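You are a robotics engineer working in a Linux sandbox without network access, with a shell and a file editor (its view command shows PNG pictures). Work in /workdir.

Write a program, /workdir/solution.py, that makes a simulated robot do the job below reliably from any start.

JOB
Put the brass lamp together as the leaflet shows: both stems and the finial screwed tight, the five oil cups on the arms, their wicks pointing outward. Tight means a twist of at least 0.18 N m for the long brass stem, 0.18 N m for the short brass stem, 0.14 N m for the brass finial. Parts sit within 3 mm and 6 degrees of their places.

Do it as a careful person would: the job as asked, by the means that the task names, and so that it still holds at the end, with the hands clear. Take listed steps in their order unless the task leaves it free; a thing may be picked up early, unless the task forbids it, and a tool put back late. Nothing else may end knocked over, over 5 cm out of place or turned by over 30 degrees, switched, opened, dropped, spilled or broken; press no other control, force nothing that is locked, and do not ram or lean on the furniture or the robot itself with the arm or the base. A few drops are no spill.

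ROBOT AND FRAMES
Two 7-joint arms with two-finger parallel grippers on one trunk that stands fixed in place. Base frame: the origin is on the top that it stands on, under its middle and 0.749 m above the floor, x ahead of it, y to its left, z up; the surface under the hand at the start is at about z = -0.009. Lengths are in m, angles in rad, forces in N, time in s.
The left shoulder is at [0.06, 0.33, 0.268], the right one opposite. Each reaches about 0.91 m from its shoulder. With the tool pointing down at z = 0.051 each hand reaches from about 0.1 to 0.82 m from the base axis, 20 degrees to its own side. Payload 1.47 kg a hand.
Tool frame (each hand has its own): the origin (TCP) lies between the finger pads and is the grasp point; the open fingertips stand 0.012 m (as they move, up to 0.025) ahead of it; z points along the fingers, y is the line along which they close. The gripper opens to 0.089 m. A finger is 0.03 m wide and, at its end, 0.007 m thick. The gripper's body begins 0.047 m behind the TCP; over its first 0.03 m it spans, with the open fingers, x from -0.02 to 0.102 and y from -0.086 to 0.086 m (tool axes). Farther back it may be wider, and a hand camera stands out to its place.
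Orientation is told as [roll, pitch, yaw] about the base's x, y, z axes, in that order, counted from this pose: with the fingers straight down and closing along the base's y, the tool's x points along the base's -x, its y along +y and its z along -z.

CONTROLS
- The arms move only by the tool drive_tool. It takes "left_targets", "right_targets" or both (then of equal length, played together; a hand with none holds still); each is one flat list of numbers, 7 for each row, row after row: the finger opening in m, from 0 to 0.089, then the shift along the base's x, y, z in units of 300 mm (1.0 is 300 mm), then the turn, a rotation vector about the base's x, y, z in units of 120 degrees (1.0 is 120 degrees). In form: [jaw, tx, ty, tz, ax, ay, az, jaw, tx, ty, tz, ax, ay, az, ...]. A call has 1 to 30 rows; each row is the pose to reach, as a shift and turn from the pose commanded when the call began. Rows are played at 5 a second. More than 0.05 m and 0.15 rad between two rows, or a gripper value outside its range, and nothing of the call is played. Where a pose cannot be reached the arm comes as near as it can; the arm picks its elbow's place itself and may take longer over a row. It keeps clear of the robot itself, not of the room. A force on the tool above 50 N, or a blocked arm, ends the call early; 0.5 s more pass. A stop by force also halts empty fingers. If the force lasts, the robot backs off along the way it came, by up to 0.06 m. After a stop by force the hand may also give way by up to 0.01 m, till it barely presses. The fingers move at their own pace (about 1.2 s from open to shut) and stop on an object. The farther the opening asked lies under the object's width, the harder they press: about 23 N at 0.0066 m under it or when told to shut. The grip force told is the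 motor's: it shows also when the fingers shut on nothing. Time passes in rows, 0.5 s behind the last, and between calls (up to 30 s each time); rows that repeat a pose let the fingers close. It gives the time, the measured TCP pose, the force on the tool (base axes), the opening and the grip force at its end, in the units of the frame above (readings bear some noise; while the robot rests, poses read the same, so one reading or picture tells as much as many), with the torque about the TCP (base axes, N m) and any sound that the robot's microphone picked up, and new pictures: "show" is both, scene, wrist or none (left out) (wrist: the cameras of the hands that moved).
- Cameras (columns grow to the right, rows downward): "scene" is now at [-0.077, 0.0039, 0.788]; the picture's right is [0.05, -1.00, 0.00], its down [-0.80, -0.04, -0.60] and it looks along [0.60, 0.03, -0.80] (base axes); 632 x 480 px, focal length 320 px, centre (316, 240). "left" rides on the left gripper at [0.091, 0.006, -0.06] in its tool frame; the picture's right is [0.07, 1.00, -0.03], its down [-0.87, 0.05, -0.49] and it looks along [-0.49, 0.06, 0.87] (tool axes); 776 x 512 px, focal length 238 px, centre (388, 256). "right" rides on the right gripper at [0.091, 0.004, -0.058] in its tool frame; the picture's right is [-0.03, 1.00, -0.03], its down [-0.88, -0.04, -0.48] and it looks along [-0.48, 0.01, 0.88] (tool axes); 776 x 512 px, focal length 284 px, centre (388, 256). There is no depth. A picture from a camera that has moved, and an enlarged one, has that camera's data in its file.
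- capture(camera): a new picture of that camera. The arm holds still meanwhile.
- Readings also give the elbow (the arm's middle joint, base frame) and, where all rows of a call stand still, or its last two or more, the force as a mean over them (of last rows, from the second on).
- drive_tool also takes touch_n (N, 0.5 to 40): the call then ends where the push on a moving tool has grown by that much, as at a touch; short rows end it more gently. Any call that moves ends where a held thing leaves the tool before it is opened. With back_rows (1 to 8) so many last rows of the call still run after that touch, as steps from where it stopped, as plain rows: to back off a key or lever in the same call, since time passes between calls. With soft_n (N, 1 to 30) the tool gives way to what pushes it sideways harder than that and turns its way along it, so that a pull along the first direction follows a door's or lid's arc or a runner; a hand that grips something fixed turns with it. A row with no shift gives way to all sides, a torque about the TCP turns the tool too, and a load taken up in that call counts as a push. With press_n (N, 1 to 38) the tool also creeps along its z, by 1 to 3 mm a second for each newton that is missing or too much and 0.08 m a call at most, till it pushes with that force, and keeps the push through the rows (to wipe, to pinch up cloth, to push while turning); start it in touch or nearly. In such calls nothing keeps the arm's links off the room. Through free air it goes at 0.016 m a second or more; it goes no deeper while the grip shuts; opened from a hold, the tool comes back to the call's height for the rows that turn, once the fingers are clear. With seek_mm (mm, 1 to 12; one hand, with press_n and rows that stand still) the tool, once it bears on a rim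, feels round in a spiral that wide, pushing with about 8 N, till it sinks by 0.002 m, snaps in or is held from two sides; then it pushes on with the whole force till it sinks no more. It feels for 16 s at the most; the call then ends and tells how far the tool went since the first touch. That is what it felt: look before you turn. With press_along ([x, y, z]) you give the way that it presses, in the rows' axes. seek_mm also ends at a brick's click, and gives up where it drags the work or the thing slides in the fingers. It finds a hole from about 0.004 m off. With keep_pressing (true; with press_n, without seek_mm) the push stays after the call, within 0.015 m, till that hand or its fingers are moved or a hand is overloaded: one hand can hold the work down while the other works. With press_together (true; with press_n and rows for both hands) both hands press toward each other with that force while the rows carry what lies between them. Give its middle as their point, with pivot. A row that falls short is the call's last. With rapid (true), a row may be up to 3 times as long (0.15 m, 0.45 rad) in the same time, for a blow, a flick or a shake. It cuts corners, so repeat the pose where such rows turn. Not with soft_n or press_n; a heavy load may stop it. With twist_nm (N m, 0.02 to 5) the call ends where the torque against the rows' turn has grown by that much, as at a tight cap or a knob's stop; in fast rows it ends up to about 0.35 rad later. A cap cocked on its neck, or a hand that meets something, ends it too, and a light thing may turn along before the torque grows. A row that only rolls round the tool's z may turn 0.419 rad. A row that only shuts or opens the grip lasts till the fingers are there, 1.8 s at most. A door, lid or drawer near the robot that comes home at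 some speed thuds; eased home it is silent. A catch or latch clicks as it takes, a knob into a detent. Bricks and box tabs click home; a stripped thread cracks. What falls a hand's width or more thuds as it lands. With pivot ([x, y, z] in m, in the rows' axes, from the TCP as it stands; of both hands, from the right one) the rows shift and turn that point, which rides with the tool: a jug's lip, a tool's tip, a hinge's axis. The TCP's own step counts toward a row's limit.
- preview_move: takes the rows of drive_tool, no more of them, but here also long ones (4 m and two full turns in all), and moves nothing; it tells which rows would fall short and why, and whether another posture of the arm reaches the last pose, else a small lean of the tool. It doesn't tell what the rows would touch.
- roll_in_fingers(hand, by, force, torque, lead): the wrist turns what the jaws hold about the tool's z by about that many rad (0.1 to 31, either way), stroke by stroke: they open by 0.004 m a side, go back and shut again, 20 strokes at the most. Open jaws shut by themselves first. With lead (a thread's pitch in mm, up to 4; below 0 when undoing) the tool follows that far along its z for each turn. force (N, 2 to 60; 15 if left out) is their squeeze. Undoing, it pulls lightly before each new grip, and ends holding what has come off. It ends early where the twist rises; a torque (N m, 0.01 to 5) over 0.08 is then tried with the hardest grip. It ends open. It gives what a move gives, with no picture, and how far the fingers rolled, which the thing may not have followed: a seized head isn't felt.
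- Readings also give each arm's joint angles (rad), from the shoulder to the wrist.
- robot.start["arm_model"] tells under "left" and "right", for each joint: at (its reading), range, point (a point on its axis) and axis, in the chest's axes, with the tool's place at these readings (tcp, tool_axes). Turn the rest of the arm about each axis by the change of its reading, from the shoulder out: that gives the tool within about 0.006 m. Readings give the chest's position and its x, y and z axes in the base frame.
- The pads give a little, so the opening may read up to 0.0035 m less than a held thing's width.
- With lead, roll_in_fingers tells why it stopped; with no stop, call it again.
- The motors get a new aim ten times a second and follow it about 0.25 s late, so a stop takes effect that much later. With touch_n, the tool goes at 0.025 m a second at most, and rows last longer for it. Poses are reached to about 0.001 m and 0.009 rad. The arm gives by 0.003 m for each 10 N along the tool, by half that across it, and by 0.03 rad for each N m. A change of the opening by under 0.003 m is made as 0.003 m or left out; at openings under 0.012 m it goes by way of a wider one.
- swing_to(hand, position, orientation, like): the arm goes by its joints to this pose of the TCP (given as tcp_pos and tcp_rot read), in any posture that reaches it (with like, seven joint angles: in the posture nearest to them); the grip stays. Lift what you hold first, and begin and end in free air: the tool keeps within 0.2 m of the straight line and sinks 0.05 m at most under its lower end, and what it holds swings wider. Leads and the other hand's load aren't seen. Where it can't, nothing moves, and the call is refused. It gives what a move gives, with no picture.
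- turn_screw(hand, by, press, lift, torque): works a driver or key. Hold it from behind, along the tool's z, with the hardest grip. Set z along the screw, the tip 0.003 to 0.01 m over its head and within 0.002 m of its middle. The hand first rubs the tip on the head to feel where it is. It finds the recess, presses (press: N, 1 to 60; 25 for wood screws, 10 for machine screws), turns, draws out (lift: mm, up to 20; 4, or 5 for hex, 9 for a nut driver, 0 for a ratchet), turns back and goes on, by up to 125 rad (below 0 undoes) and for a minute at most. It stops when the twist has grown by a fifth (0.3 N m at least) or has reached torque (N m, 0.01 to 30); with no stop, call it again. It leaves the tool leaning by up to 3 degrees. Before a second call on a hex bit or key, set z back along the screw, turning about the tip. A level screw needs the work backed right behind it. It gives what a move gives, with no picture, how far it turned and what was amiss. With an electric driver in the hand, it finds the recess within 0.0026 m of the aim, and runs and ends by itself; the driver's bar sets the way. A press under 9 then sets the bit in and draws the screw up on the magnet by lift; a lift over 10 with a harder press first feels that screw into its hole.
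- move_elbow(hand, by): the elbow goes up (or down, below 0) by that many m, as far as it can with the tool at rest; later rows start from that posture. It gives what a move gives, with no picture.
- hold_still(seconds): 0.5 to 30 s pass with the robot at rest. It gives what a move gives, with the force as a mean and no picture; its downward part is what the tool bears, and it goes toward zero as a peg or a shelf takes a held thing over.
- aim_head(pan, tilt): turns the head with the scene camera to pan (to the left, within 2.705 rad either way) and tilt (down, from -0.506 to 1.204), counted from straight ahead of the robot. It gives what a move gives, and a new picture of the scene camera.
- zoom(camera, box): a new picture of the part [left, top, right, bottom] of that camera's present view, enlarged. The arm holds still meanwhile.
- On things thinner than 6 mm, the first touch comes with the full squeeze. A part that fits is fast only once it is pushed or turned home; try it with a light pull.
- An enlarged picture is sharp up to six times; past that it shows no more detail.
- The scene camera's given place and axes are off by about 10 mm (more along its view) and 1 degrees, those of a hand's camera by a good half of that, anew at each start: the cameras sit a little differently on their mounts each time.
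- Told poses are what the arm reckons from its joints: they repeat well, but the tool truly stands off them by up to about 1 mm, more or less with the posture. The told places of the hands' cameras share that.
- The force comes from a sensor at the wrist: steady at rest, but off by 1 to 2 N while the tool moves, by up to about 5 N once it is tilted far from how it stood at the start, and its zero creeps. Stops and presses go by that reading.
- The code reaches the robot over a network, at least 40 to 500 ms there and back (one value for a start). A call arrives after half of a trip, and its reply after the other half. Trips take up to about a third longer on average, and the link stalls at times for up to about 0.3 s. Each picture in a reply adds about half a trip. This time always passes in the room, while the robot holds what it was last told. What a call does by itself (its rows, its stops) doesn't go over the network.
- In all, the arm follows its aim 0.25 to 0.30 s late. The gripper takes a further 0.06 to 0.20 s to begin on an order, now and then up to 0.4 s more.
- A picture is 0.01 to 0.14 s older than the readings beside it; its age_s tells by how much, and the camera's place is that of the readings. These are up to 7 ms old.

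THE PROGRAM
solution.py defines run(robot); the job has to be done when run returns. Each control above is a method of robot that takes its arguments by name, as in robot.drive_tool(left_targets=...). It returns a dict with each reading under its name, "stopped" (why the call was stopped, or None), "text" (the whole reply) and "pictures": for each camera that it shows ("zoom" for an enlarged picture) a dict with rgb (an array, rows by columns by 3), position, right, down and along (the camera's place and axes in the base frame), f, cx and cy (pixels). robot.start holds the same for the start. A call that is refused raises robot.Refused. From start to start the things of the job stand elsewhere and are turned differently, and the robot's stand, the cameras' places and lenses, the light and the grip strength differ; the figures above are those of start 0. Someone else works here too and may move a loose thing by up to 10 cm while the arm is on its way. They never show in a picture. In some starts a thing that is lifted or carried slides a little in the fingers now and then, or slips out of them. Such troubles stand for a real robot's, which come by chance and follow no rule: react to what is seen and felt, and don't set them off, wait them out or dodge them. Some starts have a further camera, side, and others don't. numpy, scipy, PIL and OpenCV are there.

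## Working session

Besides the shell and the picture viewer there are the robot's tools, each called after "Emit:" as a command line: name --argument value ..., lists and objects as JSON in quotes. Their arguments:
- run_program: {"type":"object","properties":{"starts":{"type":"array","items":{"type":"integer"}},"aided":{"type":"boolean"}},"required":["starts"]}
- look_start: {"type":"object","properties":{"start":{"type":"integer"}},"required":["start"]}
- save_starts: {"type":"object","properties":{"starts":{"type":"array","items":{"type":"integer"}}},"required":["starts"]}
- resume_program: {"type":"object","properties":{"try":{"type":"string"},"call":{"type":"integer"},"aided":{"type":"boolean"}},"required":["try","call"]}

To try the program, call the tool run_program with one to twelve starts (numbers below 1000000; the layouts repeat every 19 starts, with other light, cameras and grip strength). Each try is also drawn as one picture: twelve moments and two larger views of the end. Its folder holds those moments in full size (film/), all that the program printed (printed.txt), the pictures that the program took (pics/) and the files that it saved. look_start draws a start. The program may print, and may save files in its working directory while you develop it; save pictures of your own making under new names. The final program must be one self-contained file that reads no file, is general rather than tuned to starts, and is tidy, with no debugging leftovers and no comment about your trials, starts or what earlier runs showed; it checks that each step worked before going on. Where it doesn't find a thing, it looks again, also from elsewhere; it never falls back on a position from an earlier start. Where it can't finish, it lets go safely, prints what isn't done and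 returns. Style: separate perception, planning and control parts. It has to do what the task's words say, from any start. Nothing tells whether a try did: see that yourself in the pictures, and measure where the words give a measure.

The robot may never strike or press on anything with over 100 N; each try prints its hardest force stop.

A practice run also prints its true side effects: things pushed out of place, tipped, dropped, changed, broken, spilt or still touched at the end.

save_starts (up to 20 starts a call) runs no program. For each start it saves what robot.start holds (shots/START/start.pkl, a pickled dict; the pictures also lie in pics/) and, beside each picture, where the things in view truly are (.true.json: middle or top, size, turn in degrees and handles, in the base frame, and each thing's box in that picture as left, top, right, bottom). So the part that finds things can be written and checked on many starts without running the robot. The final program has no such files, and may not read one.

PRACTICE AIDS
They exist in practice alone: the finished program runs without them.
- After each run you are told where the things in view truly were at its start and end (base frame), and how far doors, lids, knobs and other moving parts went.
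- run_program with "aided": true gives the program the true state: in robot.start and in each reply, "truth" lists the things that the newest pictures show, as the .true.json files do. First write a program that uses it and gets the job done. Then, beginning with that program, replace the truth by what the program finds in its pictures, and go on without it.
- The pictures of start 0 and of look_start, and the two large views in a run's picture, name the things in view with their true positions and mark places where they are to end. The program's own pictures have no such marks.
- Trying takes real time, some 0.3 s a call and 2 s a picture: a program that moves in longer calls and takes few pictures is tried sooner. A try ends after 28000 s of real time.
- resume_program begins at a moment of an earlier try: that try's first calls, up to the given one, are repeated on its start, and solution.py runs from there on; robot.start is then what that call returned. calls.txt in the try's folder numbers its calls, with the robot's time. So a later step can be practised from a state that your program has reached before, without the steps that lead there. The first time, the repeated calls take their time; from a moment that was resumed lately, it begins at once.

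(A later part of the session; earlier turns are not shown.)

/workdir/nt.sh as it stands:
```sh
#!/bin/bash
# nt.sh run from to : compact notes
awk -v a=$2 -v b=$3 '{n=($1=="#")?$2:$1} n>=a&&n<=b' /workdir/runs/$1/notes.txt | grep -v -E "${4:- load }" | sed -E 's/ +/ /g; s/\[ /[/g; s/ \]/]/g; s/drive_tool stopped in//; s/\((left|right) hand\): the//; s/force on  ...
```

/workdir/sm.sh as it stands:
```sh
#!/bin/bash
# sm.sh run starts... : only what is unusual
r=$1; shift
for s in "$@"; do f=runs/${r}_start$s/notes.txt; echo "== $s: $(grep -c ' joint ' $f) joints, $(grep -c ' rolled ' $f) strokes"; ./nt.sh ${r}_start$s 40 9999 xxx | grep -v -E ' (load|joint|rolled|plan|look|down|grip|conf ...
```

```bash
cd /workdir && ./nt.sh 029_start81 355 380 xxx; echo ...; ./nt.sh 029_start81 510 705 xxx; cat exp/dbg.py
```

```text
 357 610 tight l p[632. 102.8 234.] F[-4.3 1.6 1.2] g27.2/23 twists=[0.18 0.14 0.15 0.12 0.11 0.08 0.07 0.05 0.02 0.01 0.12 0.18 0.25 0.25 0.24 0.25]
 362 615 confirm <finial s0.68 t0.5 T[632 103 234] t0 y77 e[0.4 -1.4 0.8]> off=[0.03 0.43 1.09] turn=[0.51 -0.16 2.82]
 362 615 shift l p[632.7 102. 261.2] F[-0.4 -0.2 0.] g57.3/0 kind=cup(-50, 1.5)
 365 626 look l p[398.3 304.1 82.9] F[-0.8 0.2 0.5] g46.3/0 <cup s0.59 t53.4 T[397 292 5] t53 y175> moved=[-0.01 -0.07 0.]
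 366 630 down l p[397.5 299.5 35.7] F[-0.5 0.3 1.1] g46.3/0 short=-0.9
 367 631 grip l p[397.6 299.3 36.9] F[-0.9 -0.1 0.7] g32.3/23 width=32.23
 369 633 load l p[396.7 300. 74.3] F[-0.5 0. -0.3] g32.3/23 <cup s0.45 t53.1 T[396 292 42] t53 y175> moved=[1.7 0.23 -1.35]
 376 647 look l p[405.9 371. 98.4] F[-0.2 0.3 0.4] g43.5/0 <cup s0.04 t44.9 T[397 377 11] t54 y-28> moved=[-1.94 -0.36 -0.]
 376 647 SETBACK why=the cup is no longer where it was
 376 647 plan l p[405.9 371. 98.4] F[-0.2 0.3 0.4] g43.5/0 kind=cup(0, 9) place=[0. 0. 25.4]
 380 653 look l p[509.1 285.3 91.6] F[-0.3 0.6 0.3] g46.8/0 <cup s0.75 t0.3 T[509 280 20] t0 y-82> moved=[-0.08 0.02 0.01]
...
 515 852 survey lacking={}
 515 852 shift l p[459.9 359.3 320.9] F[-0.5 -0.3 0.3] g87.6/0 kind=cup(-40, 6)
 517 866 look l p[364.9 385.7 72.] F[0.1 -0.1 1.2] g41.2/0 <cup s0.66 t53.4 T[397 377 11] t54 y-28> moved=[-0.32 0.02 0.02]
 # 518  row 13  touch
 518 870 down l p[382.3 383.7 30.5] F[0.6 0.6 2.2] g41.2/0 short=0.13
 519 871 grip l p[381.5 383.6 30.3] F[0. 0.2 0.6] g32.8/23 width=32.23
 521 873 load l p[381.3 383.8 68.3] F[0. 0.1 0.8] g32.8/23 <cup s0.67 t56.3 T[397 376 51] t54 y-29> moved=[0.11 -2.37 -0.77]
 529 888 look l p[421.3 360.8 95.5] F[-0.4 0.2 0.] g45.2/0 <cup s0.24 t46.9 T[421 374 16] t54 y140> moved=[3.24 2.9 0.]
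 529 888 SETBACK why=the cup is no longer where it was
 560 940 survey lacking={}
 560 940 shift l p[459.4 360. 320.4] F[-0.3 0.2 0.6] g88.1/0 kind=cup(-50, 6)
 564 958 look l p[449.8 371. 76.6] F[-0.3 0. 0.5] g46.3/0 <cup s0.65 t53.2 T[421 374 16] t54 y140> moved=[-0.07 0.78 0.01]
 565 962 down l p[433.6 366.8 34.] F[-0.9 0.5 0.8] g46.3/0 short=-0.62
 566 963 grip l p[433.7 366.8 34.2] F[-0.7 0.3 1.] g32.3/23 width=32.23
 568 965 load l p[433.3 366.8 73.] F[-0.5 -0.1 0.1] g32.3/23 <cup s0.46 t55.3 T[421 374 54] t53 y139> moved=[0.86 -0.19 -1.46]
 574 976 look l p[405.6 367. 93.5] F[-0.5 0.3 0.5] g44.0/0 <cup s0.21 t45.5 T[403 372 16] t91 y98> moved=[-4.64 1.35 0.]
 574 976 SETBACK why=the cup is no longer where it was
 599 1017 survey lacking={}
 599 1017 shift l p[460.4 359.9 320.7] F[0.2 0.6 0.4] g88.3/0 kind=cup(-90, 6)
 601 1033 look l p[382.9 385.5 72.5] F[-0.4 0.5 1.4] g46.1/0 <cup s0.46 t90.1 T[403 372 16] t91 y98> moved=[-0.05 0.37 -0.]
 602 1036 down l p[385.2 370.3 30.7] F[-0.5 0.5 1.6] g45.6/0 short=0.16
 603 1038 grip l p[385.3 370.3 30.7] F[-0.4 0.3 1.7] g32.3/24 width=32.23
 605 1039 load l p[385.3 370.3 68.6] F[-0.3 0.7 0.7] g32.3/23 <cup s0.43 t85.8 T[403 370 54] t91 y98> moved=[2.62 0.95 0.85]
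 610 1048 look l p[433.4 366.5 85.5] F[-0.4 0.2 0.2] g43.5/0 <cup s0.09 t45.9 T[365 361 12] t180 y157> moved=[-0.82 4.76 0.]
 610 1048 SETBACK why=the cup is no longer where it was
 639 1094 survey lacking={}
 639 1094 shift l p[460.2 359.9 319.7] F[0.1 0.6 0.9] g87.6/0 kind=cup(180, 5)
 642 1110 look l p[363.5 372.9 85.3] F[0.2 0.5 1.7] g19.6/0 <cup s0.38 t170.5 T[365 361 12] t180 y157> moved=[1.6 -0.34 0.]
 642 1110 SETBACK why=the cup is no longer where it was
 673 1164 survey lacking={}
 673 1164 shift l p[460.2 360.3 320.4] F[0.4 0.3 1.] g88.1/0 kind=cup(180, 5)
 675 1176 look l p[366.3 363.4 87.5] F[0.2 0.5 1.5] g20.0/0 <cup s0.38 t179.5 T[365 361 12] t180 y157> moved=[-0.56 -0.07 -0.]
 675 1176 SETBACK why=the cup is no longer where it was
 701 1218 survey lacking={}
import pickle,time,traceback
np.set_printoptions(precision=2,suppress=True,linewidth=250)
_J=[]; _TRUTH=[]; _N=[0]
_KEY={'foot':'foot','dish':'dish','collar':'collar','wheel':'wheel','cup':'oil cup','long stem':'long','short stem':'short','finial':'finial','lamp':'foot'}
def note(tag,hand=None,part=None,**k):
    r=_J[0].hands[0].link.readings; o='%4d %5.0f %-7s'%(_N[0],r['time'],tag)
    if hand: o+=' %s p%s F%s g%.1f/%.0f'%(hand.name[0],(hand.pose.p*1e3).round(1),hand.force.round(1),hand.gap*1e3,r[hand.name+'_grip_force'])
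    if part:
        o+=' <%s s%.2f t%.1f'%(part.name,part.support,np.degrees(part.pose.tilt))
        c=[t for t in _TRUTH if _KEY[part.name] in t['name']]
        if c:
            t=min(c,key=lambda t:norm(t['centre']-part.centre)); o+=' T%s t%d y%d'%((np.array(t['centre'])*1e3).round().astype(int),t['tilt'],t['yaw'])
            if part.shape.round: o+=' e%s'%((part.centre-t['centre'])*1e3).round(1)
        o+='>'
    for a,v in k.items(): o+=' %s=%s'%(a,v[:70] if isinstance(v,str) else v if v is None else np.round(np.multiply(v,1e3),2))
    say(o)
def say(*a):
    with open('notes.txt','a') as f: print(*a,file=f)
def dump_world(w):
    def kind(b): return len(b.shape.solids) if b.name=='tray' else b.shape.solids[0][0].profile/MM if b.name=='clutter' else None
    return w.table,w.scale,[[(b.name,kind(b),b.pose.R,b.pose.p,b.scale) for b in L] for L in (w.fixtures,w.loose)],w.lamp and (w.lamp.pose.R,w.lamp.pose.p,[SEATS.index(s) for s in w.lamp.seats],w.lamp.first_place)
def _state():
    j=_J[0]
    return dict(world=dump_world(j.world),readings={k:v for k,v in j.hands[0].link.readings.items() if k not in('pictures',)},hands=[dict(jaw=h.jaw,mount=(h.lens.mount.R,h.lens.mount.p),wood=h.lens.wood,told=(h.told_camera.R,h.told_camera.p),f=h.wide.f,load=h.load and (h.load.name,h.load.pose.R,h.load.pose.p)) for h in j.hands])
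_init=Assembly.__init__
def _i(s,r): _init(s,r); _J.append(s)
Assembly.__init__=_i
_call=Link.call
def _c(s,control,**a):
    r=_call(s,control,**a); _N[0]+=1
    if r.get('truth') and r.get('pictures'): _TRUTH[:]=r['truth']+[t for t in _TRUTH if t['name'] not in [u['name'] for u in r['truth']]]
    extra=[x for x in r['text'].split('\n') if not x.startswith(('left_','right_','chest','time','head','stops so far')) and 'joints allow' not in x and x.strip()]
    if extra and control not in ('zoom','capture'): say('      #',_N[0],control,' | '.join(x.split('; the commanded')[0] for x in extra)[:200])
    if control in('zoom','capture') and _J:
        p=dict(list(r['pictures'].values())[0]); p['rgb']=cv2.imencode('.png',p['rgb'])[1]
        with open('log.pkl','ab') as f: pickle.dump(dict(n=_N[0],cam=a['camera'],pic=p,**_state()),f)
    return r
Link.call=_c
```

```bash
cd /workdir && cat sl.py; rm -f tmp/v.png; python sl.py 029_start81 365,376,517,529,564,574,601,610,642 3 520; N=80 ./sm.sh 029 100; ./nt.sh 029_start100 350 999 xxx | grep -E 'look|SETB|plan|shift' | cut -c1-150
```

```text
from dev import *
import os
if os.path.exists('tmp/v.png'): os.remove('tmp/v.png')
L=read_log(sys.argv[1]); ns=[]
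for a in sys.argv[2].split(','):
    x=a.split('-'); ns+=range(int(x[0]),int(x[-1])+1)
show_log(L,ns,*map(int,sys.argv[3:]))
== 100: 39 joints, 18 strokes
 358 644 shift l p[631.1 104.1 260.8] F[0.1 0. 0.3] g57.7/0 kind=cup(-50, 1.5)
 373 677 SETBACK why=the cup is no longer where it was
 517 921 survey lacking={}
 517 921 shift l p[460.6 359.7 319.1] F[0. -0.3 0.] g87.6/0 kind=cup(-50, 3.5)
 529 953 SETBACK why=the cup is no longer where it was
 558 1001 survey lacking={}
 558 1001 shift l p[460.3 359.2 319.4] F[0.3 0. -0.1] g87.6/0 kind=cup(-100, 3.5)
 560 1018 SETBACK why=the cup is no longer where it was
 586 1065 survey lacking={}
 586 1065 shift l p[460.8 359.4 319.1] F[0.4 0.2 -0.3] g87.6/0 kind=cup(100, 3.5)
 600 1106 SETBACK why=the cup is no longer where it was
 630 1160 survey lacking={}
 630 1160 shift l p[459.3 359.7 319.7] F[0.5 0.2 -0.4] g87.9/0 kind=cup(-100, 3.5)
 643 1203 SETBACK why=the cup is no longer where it was
 672 1252 survey lacking={}
 672 1252 shift l p[460.2 359.1 320.4] F[0.9 -0.4 -0.7] g87.1/0 kind=cup(-90, 6)
 684 1283 SETBACK why=the cup is no longer where it was
 358 644 shift l p[631.1 104.1 260.8] F[0.1 0. 0.3] g57.7/0 kind=cup(-50, 1.5)
 362 656 look l p[397.3 303.7 81.8] F[0.3 -0.1 -0.4] g46.5/0 <cup s0.61 t53.4 T[397 292 5] t53 y175> moved=[-0.06 -0.86 0.01]
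 373 677 look l p[405.6 370.3 99.3] F[0.1 -0.2 -0.4] g44.8/0 <cup s0.06 t44.3 T[400 381 11] t53 y4> moved=[-2.46 2.12 -0.]
 373 677 SETBACK why=the cup is no longer where it was
 373 677 plan l p[405.6 370.3 99.3] F[0.1 -0.2 -0.4] g44.8/0 kind=cup(0, 9) place=[0. 0. 25.4]
 381 698 look l p[682.3 270.7 91.9] F[-0.1 -0.5 -0.3] g44.8/0 <cup s0.71 t0.2 T[682 265 20] t0 y-82> moved=[-0.09 0.19 0.]
 404 726 plan l p[576. 74.1 280.9] F[0.1 0.4 -0.5] g42.3/0 kind=cup(0, 9) place=[0. 0. 25.4]
 412 749 look l p[508.9 285.2 92.] F[0.2 -0.1 0.5] g46.5/0 <cup s0.67 t0.2 T[509 280 20] t0 y-82> moved=[-0.28 -0.37 0.]
 431 774 plan l p[644. 41.1 280.5] F[-0.1 0.2 -0.1] g42.3/0 kind=cup(0, 9) place=[0. 0. 25.4]
 436 788 look l p[620.7 300. 92.1] F[-0.2 0. 0.2] g46.5/0 <cup s0.73 t0.5 T[621 295 20] t0 y-82> moved=[0.03 -0.24 -0.]
 455 814 plan l p[584.5 146. 281.] F[-0.2 -0.1 -0.1] g42.3/0 kind=cup(0, 9) place=[0. 0. 25.4]
 460 825 look l p[569.4 254.6 91.4] F[0.2 -0.1 0.] g46.5/0 <cup s0.69 t0.2 T[570 251 20] t0 y-82> moved=[0.03 -0.08 -0.]
 517 921 shift l p[460.6 359.7 319.1] F[0. -0.3 0.] g87.6/0 kind=cup(-50, 3.5)
 520 937 look l p[383.4 386.4 79.] F[0.5 0.3 0.7] g46.8/0 <cup s0.61 t53.3 T[400 381 11] t53 y4> moved=[-0.54 0.03 0.]
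 529 953 look l p[405.9 367. 97.7] F[0.3 0. 0.2] g44.8/0 <cup s0.14 t48.8 T[403 368 18] t91 y112> moved=[-0.87 2.91 -0.]
 529 953 SETBACK why=the cup is no longer where it was
 558 1001 shift l p[460.3 359.2 319.4] F[0.3 0. -0.1] g87.6/0 kind=cup(-100, 3.5)
 560 1018 look l p[396.4 383.9 74.] F[0.5 0.2 0.] g46.8/0 <cup s0.44 t90.2 T[403 368 18] t91 y112> moved=[0.28 0.29 0.]
 560 1018 SETBACK why=the cup is no longer where it was
 586 1065 shift l p[460.8 359.4 319.1] F[0.4 0.2 -0.3] g87.6/0 kind=cup(100, 3.5)
 590 1087 look l p[396.3 384.3 74.7] F[0.8 0.2 -0.8] g46.5/0 <cup s0.57 t90.7 T[403 368 18] t91 y112> moved=[0.38 0.14 0.01]
 600 1106 look l p[410.1 328.2 68.3] F[-1.6 0.7 1.1] g44.5/0 <cup s0.10 t44.4 T[417 372 20] t79 y-78> moved=[-2.78 0.49 -0.]
 600 1106 SETBACK why=the cup is no longer where it was
 630 1160 shift l p[459.3 359.7 319.7] F[0.5 0.2 -0.4] g87.9/0 kind=cup(-100, 3.5)
 633 1182 look l p[423. 350.5 76.2] F[0. 0.2 0.4] g45.6/0 <cup s0.45 t79.3 T[417 372 20] t79 y-78> moved=[-0.92 -0.47 0.]
 643 1203 look l p[448.4 369.5 73.9] F[0.2 -0.7 0.9] g44.8/0 <cup s0.17 t50.3 T[406 363 18] t91 y-79> moved=[3.11 -1.39 -0.]
 643 1203 SETBACK why=the cup is no longer where it was
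 672 1252 shift l p[460.2 359.1 320.4] F[0.9 -0.4 -0.7] g87.1/0 kind=cup(-90, 6)
 674 1266 look l p[391.3 341.4 72.] F[-0.5 -0.3 0.3] g46.5/0 <cup s0.46 t92.7 T[406 363 18] t91 y-79> moved=[-0.79 0.04 0.]
 684 1283 look l p[432.6 370.2 84.8] F[0.7 -0.7 0.5] g44.8/0 <cup s0.05 t47.9 T[401 402 10] t90 y87> moved=[-1.05 -0.03 0.]
 684 1283 SETBACK why=the cup is no longer where it was
```

View /workdir/tmp/v.png

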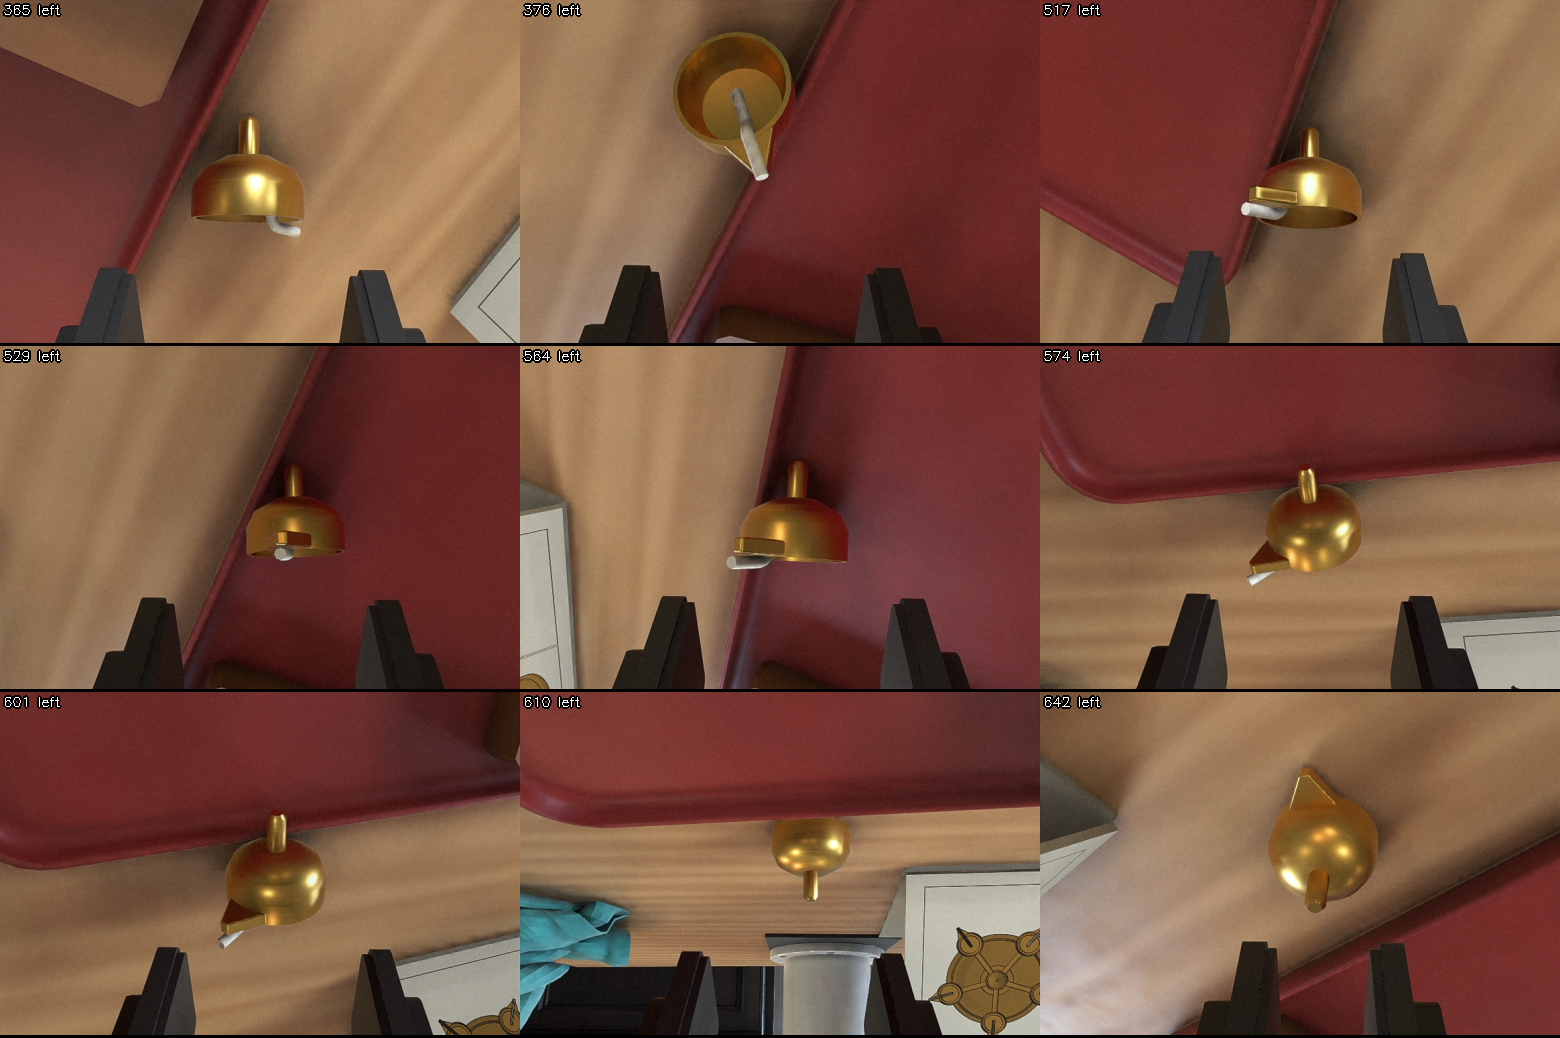

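```bash
cd /workdir && cat src/30_world.py; grep -n -A22 -E "def tray_shape|^TRAY|^def .*tray" src/10_shapes.py | head -80
```

```text
@lru_cache(None)
def lamp_shape(seats):
    return Shape(*[(SHAPES[seat.name], seat.pose) for seat in seats])


class Lamp:
    """The lamp as far as it is built: the seats that are filled, and where it stands."""

    def __init__(self, foot):
        self.pose, self.scale, self.seats = Pose(p=foot.pose.p), foot.scale, SEATS[:1]
        self.first_place = foot.pose.p

    def part(self, seat):
        """The part of a seat, in its place."""
        pose = self.pose @ Pose(seat.pose.R, seat.pose.p * self.scale)
        return Body(seat.name, SHAPES[seat.name], pose, self.scale)

    def parts(self, but=()):
        return [self.part(seat) for seat in self.seats if seat not in but]

    @property
    def whole(self):
        return Body("lamp", lamp_shape(tuple(self.seats)), self.pose, self.scale)

    @property
    def next_seats(self):
        """The free seats of the leaflet's next step."""
        free = [seat for seat in SEATS if seat not in self.seats]
        return [seat for seat in free if seat.name == free[0].name]

    def follow(self, part):
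        """Puts the lamp where one of the parts on its axis has been seen."""
        self.pose = Pose(turn_z(heading(part.pose.R[:, 0])), part.pose.p - SEAT_OF[part.name].pose.p * self.scale)

    def bears(self, seat, part, rise=0.0):
        """Whether the part sits in the seat, or up to that rise above it."""
        place = self.part(seat).pose
        off, skew = part.pose.p - place.p, norm(turn_between(place, part.pose))
        straight = skew < np.radians(3) if seat.name == "cup" else part.pose.tilt < np.radians(4) or rise
        return bool(straight) and norm(level(off)) < 4 * MM and -4 * MM < off[2] < 2.2 * MM + rise


class World:
    """What is known of the table: its height, the things on it and the size of the parts."""

    FAR = 60 * MM

    def __init__(self):
        self.table, self.scale = 0.0, 0.97
        self.fixtures, self.loose, self.lamp = [Body("unseen", UNSEEN, Pose())], [], None

    @property
    def parts(self):
        return self.loose + (self.lamp.parts() if self.lamp else [])

    @property
    def bodies(self):
        return self.fixtures + self.parts

    @property
    def leaflet(self):
        return [body for body in self.fixtures if body.name == "leaflet"]

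    @property
    def lacking(self):
        return Counter(seat.name for seat in SEATS) - Counter(body.name for body in self.parts)

    @property
    def wanted(self):
        """The loose parts for the next step: those on the lamp first, then from the lowest up."""
        parts = [part for part in self.loose if part.name == self.lamp.next_seats[0].name]
        return sorted(parts, key=lambda part: (part.centre[2] < self.table + 0.1, part.centre[2]))

    def room(self, points, radii=0.0, ignore=()):
        """The least distance of balls round the points from the table and the things, up to FAR."""
        radii = np.broadcast_to(radii, points.shape[:-1]).ravel()
        points = points.reshape(-1, 3)
        room = min(self.FAR, (points[:, 2] - radii).min() - self.table)
        low, high = points.min(0), points.max(0)
        for body in self.bodies:
            centre, reach = body.centre, body.radius + max(room, 0) + radii.max()
            if body not in ignore and norm(centre.clip(low, high) - centre) < reach:
                near = norm(points - centre) < reach
                room = (body.distance(points[near]) - radii[near]).min(initial=room)
        return room

    def floor(self, point, radius=0.0):
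        """The greatest height of the table and the trays on a circle round a point."""
        lines = level(point) + revolve(radius, self.table + np.arange(25)[:, None] * MM, circle(8))
        solid = [body.distance(lines) < 0.5 * MM for body in self.fixtures if body.name == "tray"]
        return np.max(lines[..., 2], where=np.any(solid, 0), initial=self.table)
248:TRAY_HULL = Shape(Block((-120, 120), (-140, 140), (4, 15)))
249:TRAY = Shape(Block((-114, 114), (-134, 134), (0, 4)),
250-             *[Block((side * 114, side * 122), (-142, 142), (0, 15)) for side in (-1, 1)],
251-             *[Block((-122, 122), (side * 134, side * 142), (0, 15)) for side in (-1, 1)])
252-RACK = Shape(Block((-107, -44), (-128, 128), (4, 20)))
253-PEGS = Shape(*[Rod(6, (76, y, 4), (76, y, 12), brass=False) for y in (45, -25, -96)])
254-LEAFLET = Shape((Block((-2, 0), (-210, 210), (0, 305)), Pose(turn_y(np.radians(-30)))))
255-LEAFLET_STAND = Shape(LEAFLET, *[Block((-193, -0.58 * z), (-210, 210), (0, z)) for z in (70, 140, 210)])
256-UNSEEN = Shape(Block((0, 800), (-700, 700), (0, 100)), Block((195, 330), (-280, 350), (0, 265)))
257-
258-
259-def fingertip_reach(gap):
260-    """How far the fingertips stand ahead of the TCP: the fingers swing on links."""
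261-    return np.sqrt((55 * MM) ** 2 - (gap / 2 - 8.9 * MM) ** 2) - 30 * MM
262-
263-
264-@lru_cache(None)
265-def finger_shape(gap):
266-    inner, tip = gap / 2 / MM, fingertip_reach(gap) / MM
267-    return Shape(*[Block((-15, 15), (side * inner, side * (inner + 7)), (tip - 37, tip))
268-                   for side in (-1, 1)])
269-
270-
271-@lru_cache(None)
```

```bash
cd /workdir && cat src/32_find.py src/34_track.py
```

```text
class Map:
    """A grid of points on a level plane: rows go along x, columns along y."""

    def __init__(self, centre, half, cell):
        self.centre, self.cell, self.middle = np.array(centre), cell, np.ceil(np.divide(half, cell))
        self.points = self.place(np.moveaxis(np.indices((2 * self.middle + 1).astype(int)), 0, -1))

    def place(self, cells):
        return self.centre + (cells - self.middle) @ np.eye(2, 3) * self.cell

    def colours(self, view):
        """The view's channels at the points, less those of the bare table; NaN where unseen."""
        pixels = view.pixels(self.points).clip(-1e4, 1e4).astype(np.float32)
        colours = channels(view.sample(pixels, self.cell / abs(view.pixel_size(self.centre))))
        colours[cv2.remap(view.free, pixels / view.COARSE, None, cv2.INTER_NEAREST) == 0] = np.nan
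        return colours - view.lens.wood

    def yellowness(self, view, known=()):
        """How much like brass the points look, where none of the known bodies accounts for it."""
        yellow = np.nan_to_num(self.colours(view)[..., YELLOW], nan=0.1).clip(-0.25, 0.5)
        brass = yellow > 0.11
        yellow[brass] *= view.sees(behind(self.points[brass], view.camera.p), known)
        return yellow


def table_map(views, height):
    """The table from above: in each cell the median of what the views show there."""
    grid = Map((0.5, 0, height), (0.36, 0.66), 3 * MM)
    layers = np.array([grid.colours(view) for view in views])
    for lens in {view.lens for view in views}:
        own = [view.lens is lens for view in views]
        colours = layers[own][:, np.abs(grid.points[:, 0, 0] - 0.53) < 0.17].reshape(-1, 3)
        bare = np.median(colours[colours[:, RED] < np.nanpercentile(colours[:, RED], 25) + 0.15], 0)
        lens.wood, layers[own] = lens.wood + bare, layers[own] - bare
    middle = np.isfinite(layers).sum(0, keepdims=True) // 2
    return grid, np.take_along_axis(np.sort(layers, 0), middle, 0)[0]


def thick_spots(mask, least):
    """Middles and radii of the largest discs that fit into a mask, one beside the other."""
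    depth = cv2.distanceTransform(np.pad(mask, 1).astype(np.uint8), cv2.DIST_L2, 5)[1:-1, 1:-1].copy()
    while (radius := depth.max()) >= least:
        row, column = np.unravel_index(depth.argmax(), depth.shape)
        yield np.array([row, column]), radius
        cv2.circle(depth, (int(column), int(row)), int(1.5 * radius + least), 0, -1)


def calibrate_roughly(world, views):
    """The two big discs of brass, the foot and the dish, give the cameras' mounts, the table's
    height and the size of the parts."""
    grid, colours = table_map(views, world.table + 5 * MM)
    brass = ndimage.binary_fill_holes(colours[..., YELLOW] > 0.15)
    spots = [grid.place(cell) for cell, _ in thick_spots(brass, 30 * MM / grid.cell)][:2]
    if len(spots) < 2:
        raise Setback("the foot and the dish are not both in sight")
    trials, told = [], {view.lens: view.lens.mount for view in views}
    for order in (spots, spots[::-1]):
        discs = [Body(name, SHAPES[name], Pose(p=level(spot) + height * UP), world.scale)
                 for name, spot, height in zip(("foot", "dish"), order, (0, 4 * MM))]
        Fit(dict.fromkeys(discs, UPRIGHT), views, calibrate=True).run(24, 16, 10, 6, 3)
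        trials.append((sum(disc.support for disc in discs), discs, {lens: lens.mount for lens in told}))
        for lens, mount in told.items():
            lens.mount = mount
    _, world.loose, mounts = max(trials, key=lambda trial: trial[0])
    for lens, mount in mounts.items():
        lens.mount = mount
    world.table, world.scale = world.loose[0].pose.p[2], world.loose[0].scale


def stencil(body, grid, eye):
    """Weights for the cells of a map: 1 where the eye would see the body's brass, and below 0 on
    its wick and on a band of ground round it, such that they add up to nothing."""
    tops = np.full((2, *grid.points.shape[:2]), -1.0)
    for top, brass in zip(tops, (True, False)):
        points = body.point(body.shape.skin(0.8 * grid.cell, brass))
        flat = eye[:2] + (points - eye)[:, :2] * ((eye[2] - grid.centre[2]) / (eye[2] - points[:, 2:]))
        cells = ((flat - grid.centre[:2]) / grid.cell + grid.middle + 0.5).clip(0, 2 * grid.middle).astype(int)
        np.maximum.at(top.ravel(), cells[:, 0] * top.shape[1] + cells[:, 1], points[:, 2])
    whole, brass = tops.max(0) > -1, tops[0] > tops[1]
    ground = (cv2.dilate(whole.astype(np.uint8), np.ones((7, 7))) - whole) + 3.0 * (whole & ~brass)
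    return (brass - ground * brass.sum() / max(ground.sum(), 1)).astype(np.float32)


BRASS_CONTRAST, CELL = 0.12, 1.5 * MM


def brass_gain(body, view, known):
    """How much brass of a view the body explains, less the ground that it covers wrongly."""
    grid = Map(body.centre, [1.5 * body.radius + 6 * MM] * 2, CELL)
    weights = stencil(body, grid, view.camera.p)
    return float((weights * grid.yellowness(view, known)).sum() - BRASS_CONTRAST * (weights > 0).sum())


def spins(name):
    """Turns of a part about its axis that make it look different."""
    return {"wheel": circle(45)[:9], "cup": circle(14)}.get(name, [0])


@lru_cache(None)
def lies(name):
    """The ways that a part can lie, in groups of one tilt."""
    tilts = {"foot": (0,), "dish": (0, 180), "collar": (0, 90), "wheel": (0, 180), "finial": (0, 97),
             "cup": (0, 27, 51, 70, 92, 180)}.get(name, (0, 90))
    return [[turn_z(yaw) @ turn_y(np.radians(tilt)) @ turn_z(spin) for spin in spins(name)
             for yaw in circle(1 if tilt % 180 == 0 else 16 if name == "cup" else 40)] for tilt in tilts]


def guesses(world, view, spot, names):
    """Parts, each in its best place for each way to lie, that would look like the brass at a spot."""
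    found, floor = [], world.floor(spot)
    seat = max(world.floor(spot, 15 * MM) - PEG * world.scale, world.table)
    ray = (view.camera.p - spot) / (view.camera.p - spot)[2]
    for name in names:
        body = Body(name, SHAPES[name], Pose(), world.scale)
        grid = Map(spot, [1.2 * body.radius + 6 * MM] * 2, CELL)
        picture = Map(spot, (2 * grid.middle - 0.5) * CELL, CELL).yellowness(view, world.parts)
        for group in lies(name):
            matches = []
            for R in group:
                body.pose = Pose(R)
                height = (seat if name == "cup" and R[2, 2] > 0.99 else floor) + body.centre[2] - body.lowest
                body.pose = Pose(R, spot + (height - spot[2]) * ray - body.centre)
                weights = stencil(body, grid, view.camera.p)
                gains = cv2.matchTemplate(picture, weights, cv2.TM_CCORR) - BRASS_CONTRAST * (weights > 0).sum()
                gains *= weights[::-1, ::-1] > 0
                best = np.unravel_index(gains.argmax(), gains.shape)
                matches.append((gains[best], body.at(body.pose.shifted(grid.place(best) - spot))))
            kept = []
            for gain, match in sorted(matches, key=lambda pair: -pair[0])[:40]:
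                if len(kept) < 4 and all(norm(turn_between(match.pose, other.pose)) > 0.9 for _, other in kept):
                    kept.append((gain, match))
            found += kept
    found.sort(key=lambda pair: -pair[0])
    return [body for gain, body in found[:14] if gain > max(0.6 * found[0][0], 12)]


def best_views(views, point, count):
    """The views that show a point largest and most from above."""
    seeing = [view for view in views if view.sees(point + 15 * MM * revolve(1, 0, circle(5))).all()]
    return sorted(seeing, key=lambda view: view.pixel_size(point) / unit(view.camera.p - point)[2] ** 3)[:count]


def merit(world, views, body):
    """How well a fitted part explains the views. It counts less if it would float, be sunk in the
    table or in another part, or lie upside down."""
    if body.support < DOUBTFUL:
        return 0.0
    gain = np.mean([brass_gain(body, view, world.parts) for view in views])
    skin = body.skin(3 * MM)
    sunk = [world.table - body.lowest] + [-other.distance(skin).min() for other in world.parts]
    gap = max(world.room(skin), *sunk, 3 * MM) - 3 * MM
    return body.support ** 2 * gain * np.exp(-gap / (4 * MM)) * (0.5 if body.pose.tilt > 2.4 else 1)


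def lookalikes(body):
    """The body turned about its middle in the ways that a fit can mistake for each other."""
    turns = [turn([np.pi, 0, 0])] + [turn_z(spin) for spin in circle(8)[1:] if body.name == "cup"]
    middle = body.point(body.shape.centre * UP)
    return [body.at(body.pose.turned(body.pose.R @ R @ body.pose.R.T, middle)) for R in turns]


def recognise(world, views, view, spot, names):
    """The parts that could explain the brass at a spot: for each name, the merit and the body."""
    views, readings = best_views(views, spot, 4) or [view], {}

    def consider(body):
        Fit({body: RESTING}, views, world.bodies).run(6, 4, 2)
        score = merit(world, views, body)
        if score > readings.get(body.name, (3,))[0]:
            readings[body.name] = score, body

    for seed in list(dict.fromkeys([view, *views]))[:3]:
        for guess in guesses(world, seed, spot, names):
            consider(guess)
        if any(body.support > 0.5 for _, body in readings.values()):
            break
    for guess in lookalikes(max(readings.values(), key=lambda reading: reading[0])[1]) if readings else ():
        consider(guess)
    return readings


def brass_spots(world, view, least, spread):
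    """Points where a view shows brass that no known body accounts for, with the radius of each patch.
    The brass has at least that yellowness, and lies within that many times the camera's height of it."""
    eye = view.camera.p
    grid = Map((*eye[:2], world.table + 18 * MM), [spread * (eye[2] - world.table)] * 2, 2 * MM)
    brass = grid.yellowness(view, world.parts + world.leaflet) > least
    brass = cv2.morphologyEx(np.uint8(brass), cv2.MORPH_CLOSE, np.ones((3, 3)))
    return [(grid.place(cell), radius * grid.cell) for cell, radius in thick_spots(brass, 5 * MM / grid.cell)]


def find_parts(world, views, least, spread):
    """Adds to the world the parts that it lacks and that the views show."""
    def covered(view, spot):
        ray = spot + np.linspace(-30 * MM, 80 * MM, 45)[:, None] * unit(view.camera.p - spot)
        return any(body.distance(ray).min() < 4 * MM for body in world.parts)

    spots = [(min(radius, 12 * MM) * unit(view.camera.p - spot)[2] ** 6, view, spot) for view in views
             for spot, radius in brass_spots(world, view, least, spread) if best_views([view], spot, 1)]
    lacking, known, found, misses = world.lacking, len(world.loose), [], []
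    for _, view, spot in sorted(spots, key=lambda entry: -entry[0]):
        if not covered(view, spot) and sum(norm(spot - miss) < 25 * MM for miss in misses) < 2:
            if readings := recognise(world, views, view, spot, lacking):
                found.append(readings)
                world.loose.append(max(readings.values(), key=lambda reading: reading[0])[1])
            else:
                misses.append(spot)
    names = list(lacking.elements())
    merits = np.reshape([readings.get(name, (0,))[0] for readings in found for name in names], (-1, len(names)))
    pairs = zip(*optimize.linear_sum_assignment(np.sqrt(merits), maximize=True))
    world.loose[known:] = [found[row][names[column]][1] for row, column in pairs if merits[row, column]]


def best_outline(grid, picture, depth, yaws):
    """The place where a map's picture steps up most at an outline, and the height of that step.
    The outline is given by a function that tells how deep within it a point lies."""
    window, best = Map((0, 0, 0), (0.25, 0.25), grid.cell), (0.0, None)
    for yaw in yaws:
        inward = depth(*np.moveaxis(window.points @ turn_z(yaw), -1, 0)[:2])
        inside, outside = (inward > 0) & (inward < 10 * MM), (inward < 0) & (inward > -10 * MM)
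        steps = cv2.filter2D(np.nan_to_num(picture), -1, inside / inside.sum() - outside / outside.sum(),
                             borderType=cv2.BORDER_CONSTANT)
        cell = np.unravel_index(steps.argmax(), steps.shape)
        if steps[cell] > best[0]:
            best = steps[cell], Pose(turn_z(yaw), level(grid.place(cell)))
    return best


def find_trays(world, views, grid, colours):
    """The red trays, each with the rack or the pegs on it."""
    def depth(x, y):
        return np.minimum(0.12 * world.scale - np.abs(x), 0.14 * world.scale - np.abs(y))

    redness = (colours[..., RED] - 0.2).clip(-0.1, 0.1)
    for _ in range(2):
        step, pose = best_outline(grid, redness, depth, circle(180)[:90])
        if step < 0.05:
            break
        tray = Body("tray", TRAY_HULL, pose.shifted(world.table * UP), world.scale)
        Fit({tray: SLIDING}, views).run(8, 5, 3)
        redness[tray.distance(grid.points) < 12 * MM] = 0
        fittings = [Body("fitting", shape, tray.pose @ Pose(turn_z(yaw)), world.scale)
                    for shape in (RACK, PEGS) for yaw in (0, np.pi)]
        for fitting in fittings:
            Fit({fitting: NEARLY_FIXED}, views).run(3)
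        fitting = max(fittings, key=lambda body: body.support)
        yield Body("tray", Shape(TRAY, fitting.shape), fitting.pose, world.scale)


def find_leaflet(world, views, grid, colours):
    """The leaflet, found by its lower edge: the line where the table gives way to white paper."""
    def depth(x, y):
        return np.where(x > -0.04, np.minimum(-x, 0.21 - np.abs(y)), 1)

    pale = (-colours[..., YELLOW] - colours[..., RED] - 0.15).clip(-0.15, 0.15)
    step, pose = best_outline(grid, pale, depth, np.radians(np.arange(-40, 41, 2)))
    if step > 0.05:
        sheet = Body("leaflet", LEAFLET, pose.shifted(world.table * UP))
        Fit({sheet: SLIDING}, views).run(14, 8, 4)
        yield Body("leaflet", LEAFLET_STAND, sheet.pose)


def find_clutter(world, grid, colours):
    """Posts that stand for whatever else lies on the table."""
    wood = ndimage.binary_opening(colours[..., RED] > -0.1, np.ones((7, 7)))
    foreign = (colours[..., RED] < -0.2) & np.maximum.accumulate(wood[::-1])[::-1]
    for body in world.fixtures:
        foreign &= body.distance(grid.points) > (50 if body.name == "leaflet" else 10) * MM
    for cell, radius in thick_spots(foreign, 15 * MM / grid.cell):
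        wide = radius * grid.cell / MM + 10
        post = Lathe((0, 0), (wide, 0), (wide, 60), (0.7 * wide, 110), (0, 110))
        yield Body("clutter", Shape(post), Pose(p=level(grid.place(cell)) + world.table * UP))


def find_fixtures(world, views):
    grid, colours = table_map(views, world.table + 10 * MM)
    world.fixtures = [*find_trays(world, views, grid, colours), *find_leaflet(world, views, grid, colours)]
    world.fixtures += list(find_clutter(world, grid, colours))


def read_table(world, views):
    """Finds all that is on the table in views from above. The first time, this also calibrates."""
    world.loose = []
    if not world.lamp:
        calibrate_roughly(world, views)
    elif not locate_lamp(world, views):
        raise Setback("the lamp is not in sight")
    find_fixtures(world, views)
    for least, spread in ((0.24, 0.85), (0.17, 1.5)):
        if world.lacking:
            find_parts(world, views, least, spread)
    if not world.lamp:
        foot = world.loose[0]
        doubts = dict.fromkeys(world.loose, FREE) | {foot: UPRIGHT}
        Fit(doubts, views, world.fixtures, calibrate=True).run(5, 3, 2, 1.5)
        if foot.support < DOUBTFUL:
            raise Setback("the lamp's foot is not in sight")
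        for fixture in world.fixtures:
            fixture.pose = fixture.pose.shifted((foot.pose.p[2] - world.table) * UP)
        world.table, world.scale, world.lamp = foot.pose.p[2], foot.scale, Lamp(world.loose.pop(0))
SURE, DOUBTFUL = 0.45, 0.27


def best_fit(body, poses, doubt, views, others, reaches, enough=SURE):
    """The body fitted from one of several poses: the first that is sure enough, or else the best."""
    trials = []
    for pose in poses:
        trials.append(body.at(pose))
        Fit({trials[-1]: doubt}, views, others).run(*reaches)
        if trials[-1].support > enough:
            break
    return max(trials, key=lambda trial: trial.support)


def locate_lamp(world, views):
    """Finds the lamp anew, which may have been pushed or turned. Tells whether it was seen."""
    lamp, others = world.lamp, world.loose + world.leaflet
    shifts = sorted(Map((0, 0, 0), (0.1, 0.1), 25 * MM).points.reshape(-1, 3), key=norm)
    whole = best_fit(lamp.whole, map(lamp.pose.shifted, shifts), SLIDING, views, others, (18, 10, 5, 2))
    if whole.support < DOUBTFUL:
        return False
    lamp.pose = Pose(lamp.pose.R, level(whole.pose.p) + lamp.pose.p * UP)
    if SEAT_OF["wheel"] in lamp.seats:
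        wheel = lamp.part(SEAT_OF["wheel"])
        poses = [wheel.pose @ Pose(turn_z(yaw)) for yaw in np.radians((0, -12, 12, -24, 24, -36))]
        wheel = best_fit(wheel, poses, SLIDING, views, lamp.parts([SEAT_OF["wheel"]]), (6, 4, 2), enough=1)
        lamp.pose = Pose(turn_z(heading(wheel.pose.R[:, 0])), lamp.pose.p)
    return True


def locate_part(part, views, others):
    """A loose part near the place where it was last seen. One that lies on its side may have rolled."""
    rolls = (0, 0.25, -0.25, 0.5, -0.5, 0.75, -0.75, 1, -1) if part.shape.round and part.pose.tilt > 1 else (0,)
    sideways = unit(np.cross(UP, part.pose.z))
    poses = [part.pose.shifted(roll * 25 * MM * sideways) for roll in rolls]
    return best_fit(part, poses, KNOWN, views, others, (6, 4, 2, 1.2), enough=0.55)


def locate_load(tool, load, views, others):
    """The part that a hand holds, which may have slid or swung between the pads."""
    pose, pads = tool @ load.pose, tool.out((0, 0, 16 * MM))
    poses = [pose.turned(turn(swing * tool.R[:, 1]), pads).shifted(-sag * UP)
             for swing in (0, 0.3, -0.3, 0.6, -0.6) for sag in (0, 7 * MM)]
    return best_fit(load, poses, HELD, views, others, (6, 4, 2, 1.2))


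def locate_seated(lamp, views, seat, likely=()):
    """The part on the stud or in the socket of a seat: in a likely pose, or else at any height and turn."""
    part = lamp.part(seat)
    poses = [part.pose @ Pose(turn_z(spin), rise * UP)
             for rise in np.arange(0, seat.entry, 4 * MM) for spin in spins(seat.name)]
    return best_fit(part, [*likely, *poses], HELD, views, lamp.parts(), (4, 2.5, 1.5), enough=0.52)


def measure_joint(world, views, seat, part, doubt=FREE):
    """Fits a part and its host in the same views, so that the cameras' errors drop out of the
    step between them. If little of the host shows, the whole lamp stands in for it. Tells
    whether both were seen."""
    lamp, whole = world.lamp, world.lamp.whole
    Fit({whole: SLIDING}, views, [part]).run(6, 3)
    host = lamp.part(SEAT_OF[seat.host])
    host.pose = whole.pose @ lamp.pose.inverse() @ host.pose
    guess = host.at(host.pose)
    fit = Fit({host: SLIDING, part: doubt}, views, lamp.parts([SEAT_OF[seat.host]])).run(2, 1.2, 1.2)
    if max(whole.support, host.support) < DOUBTFUL:
        return False
    lamp.follow(host if fit.weights(host).sum() > 40 else guess)
    return part.support > DOUBTFUL
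```

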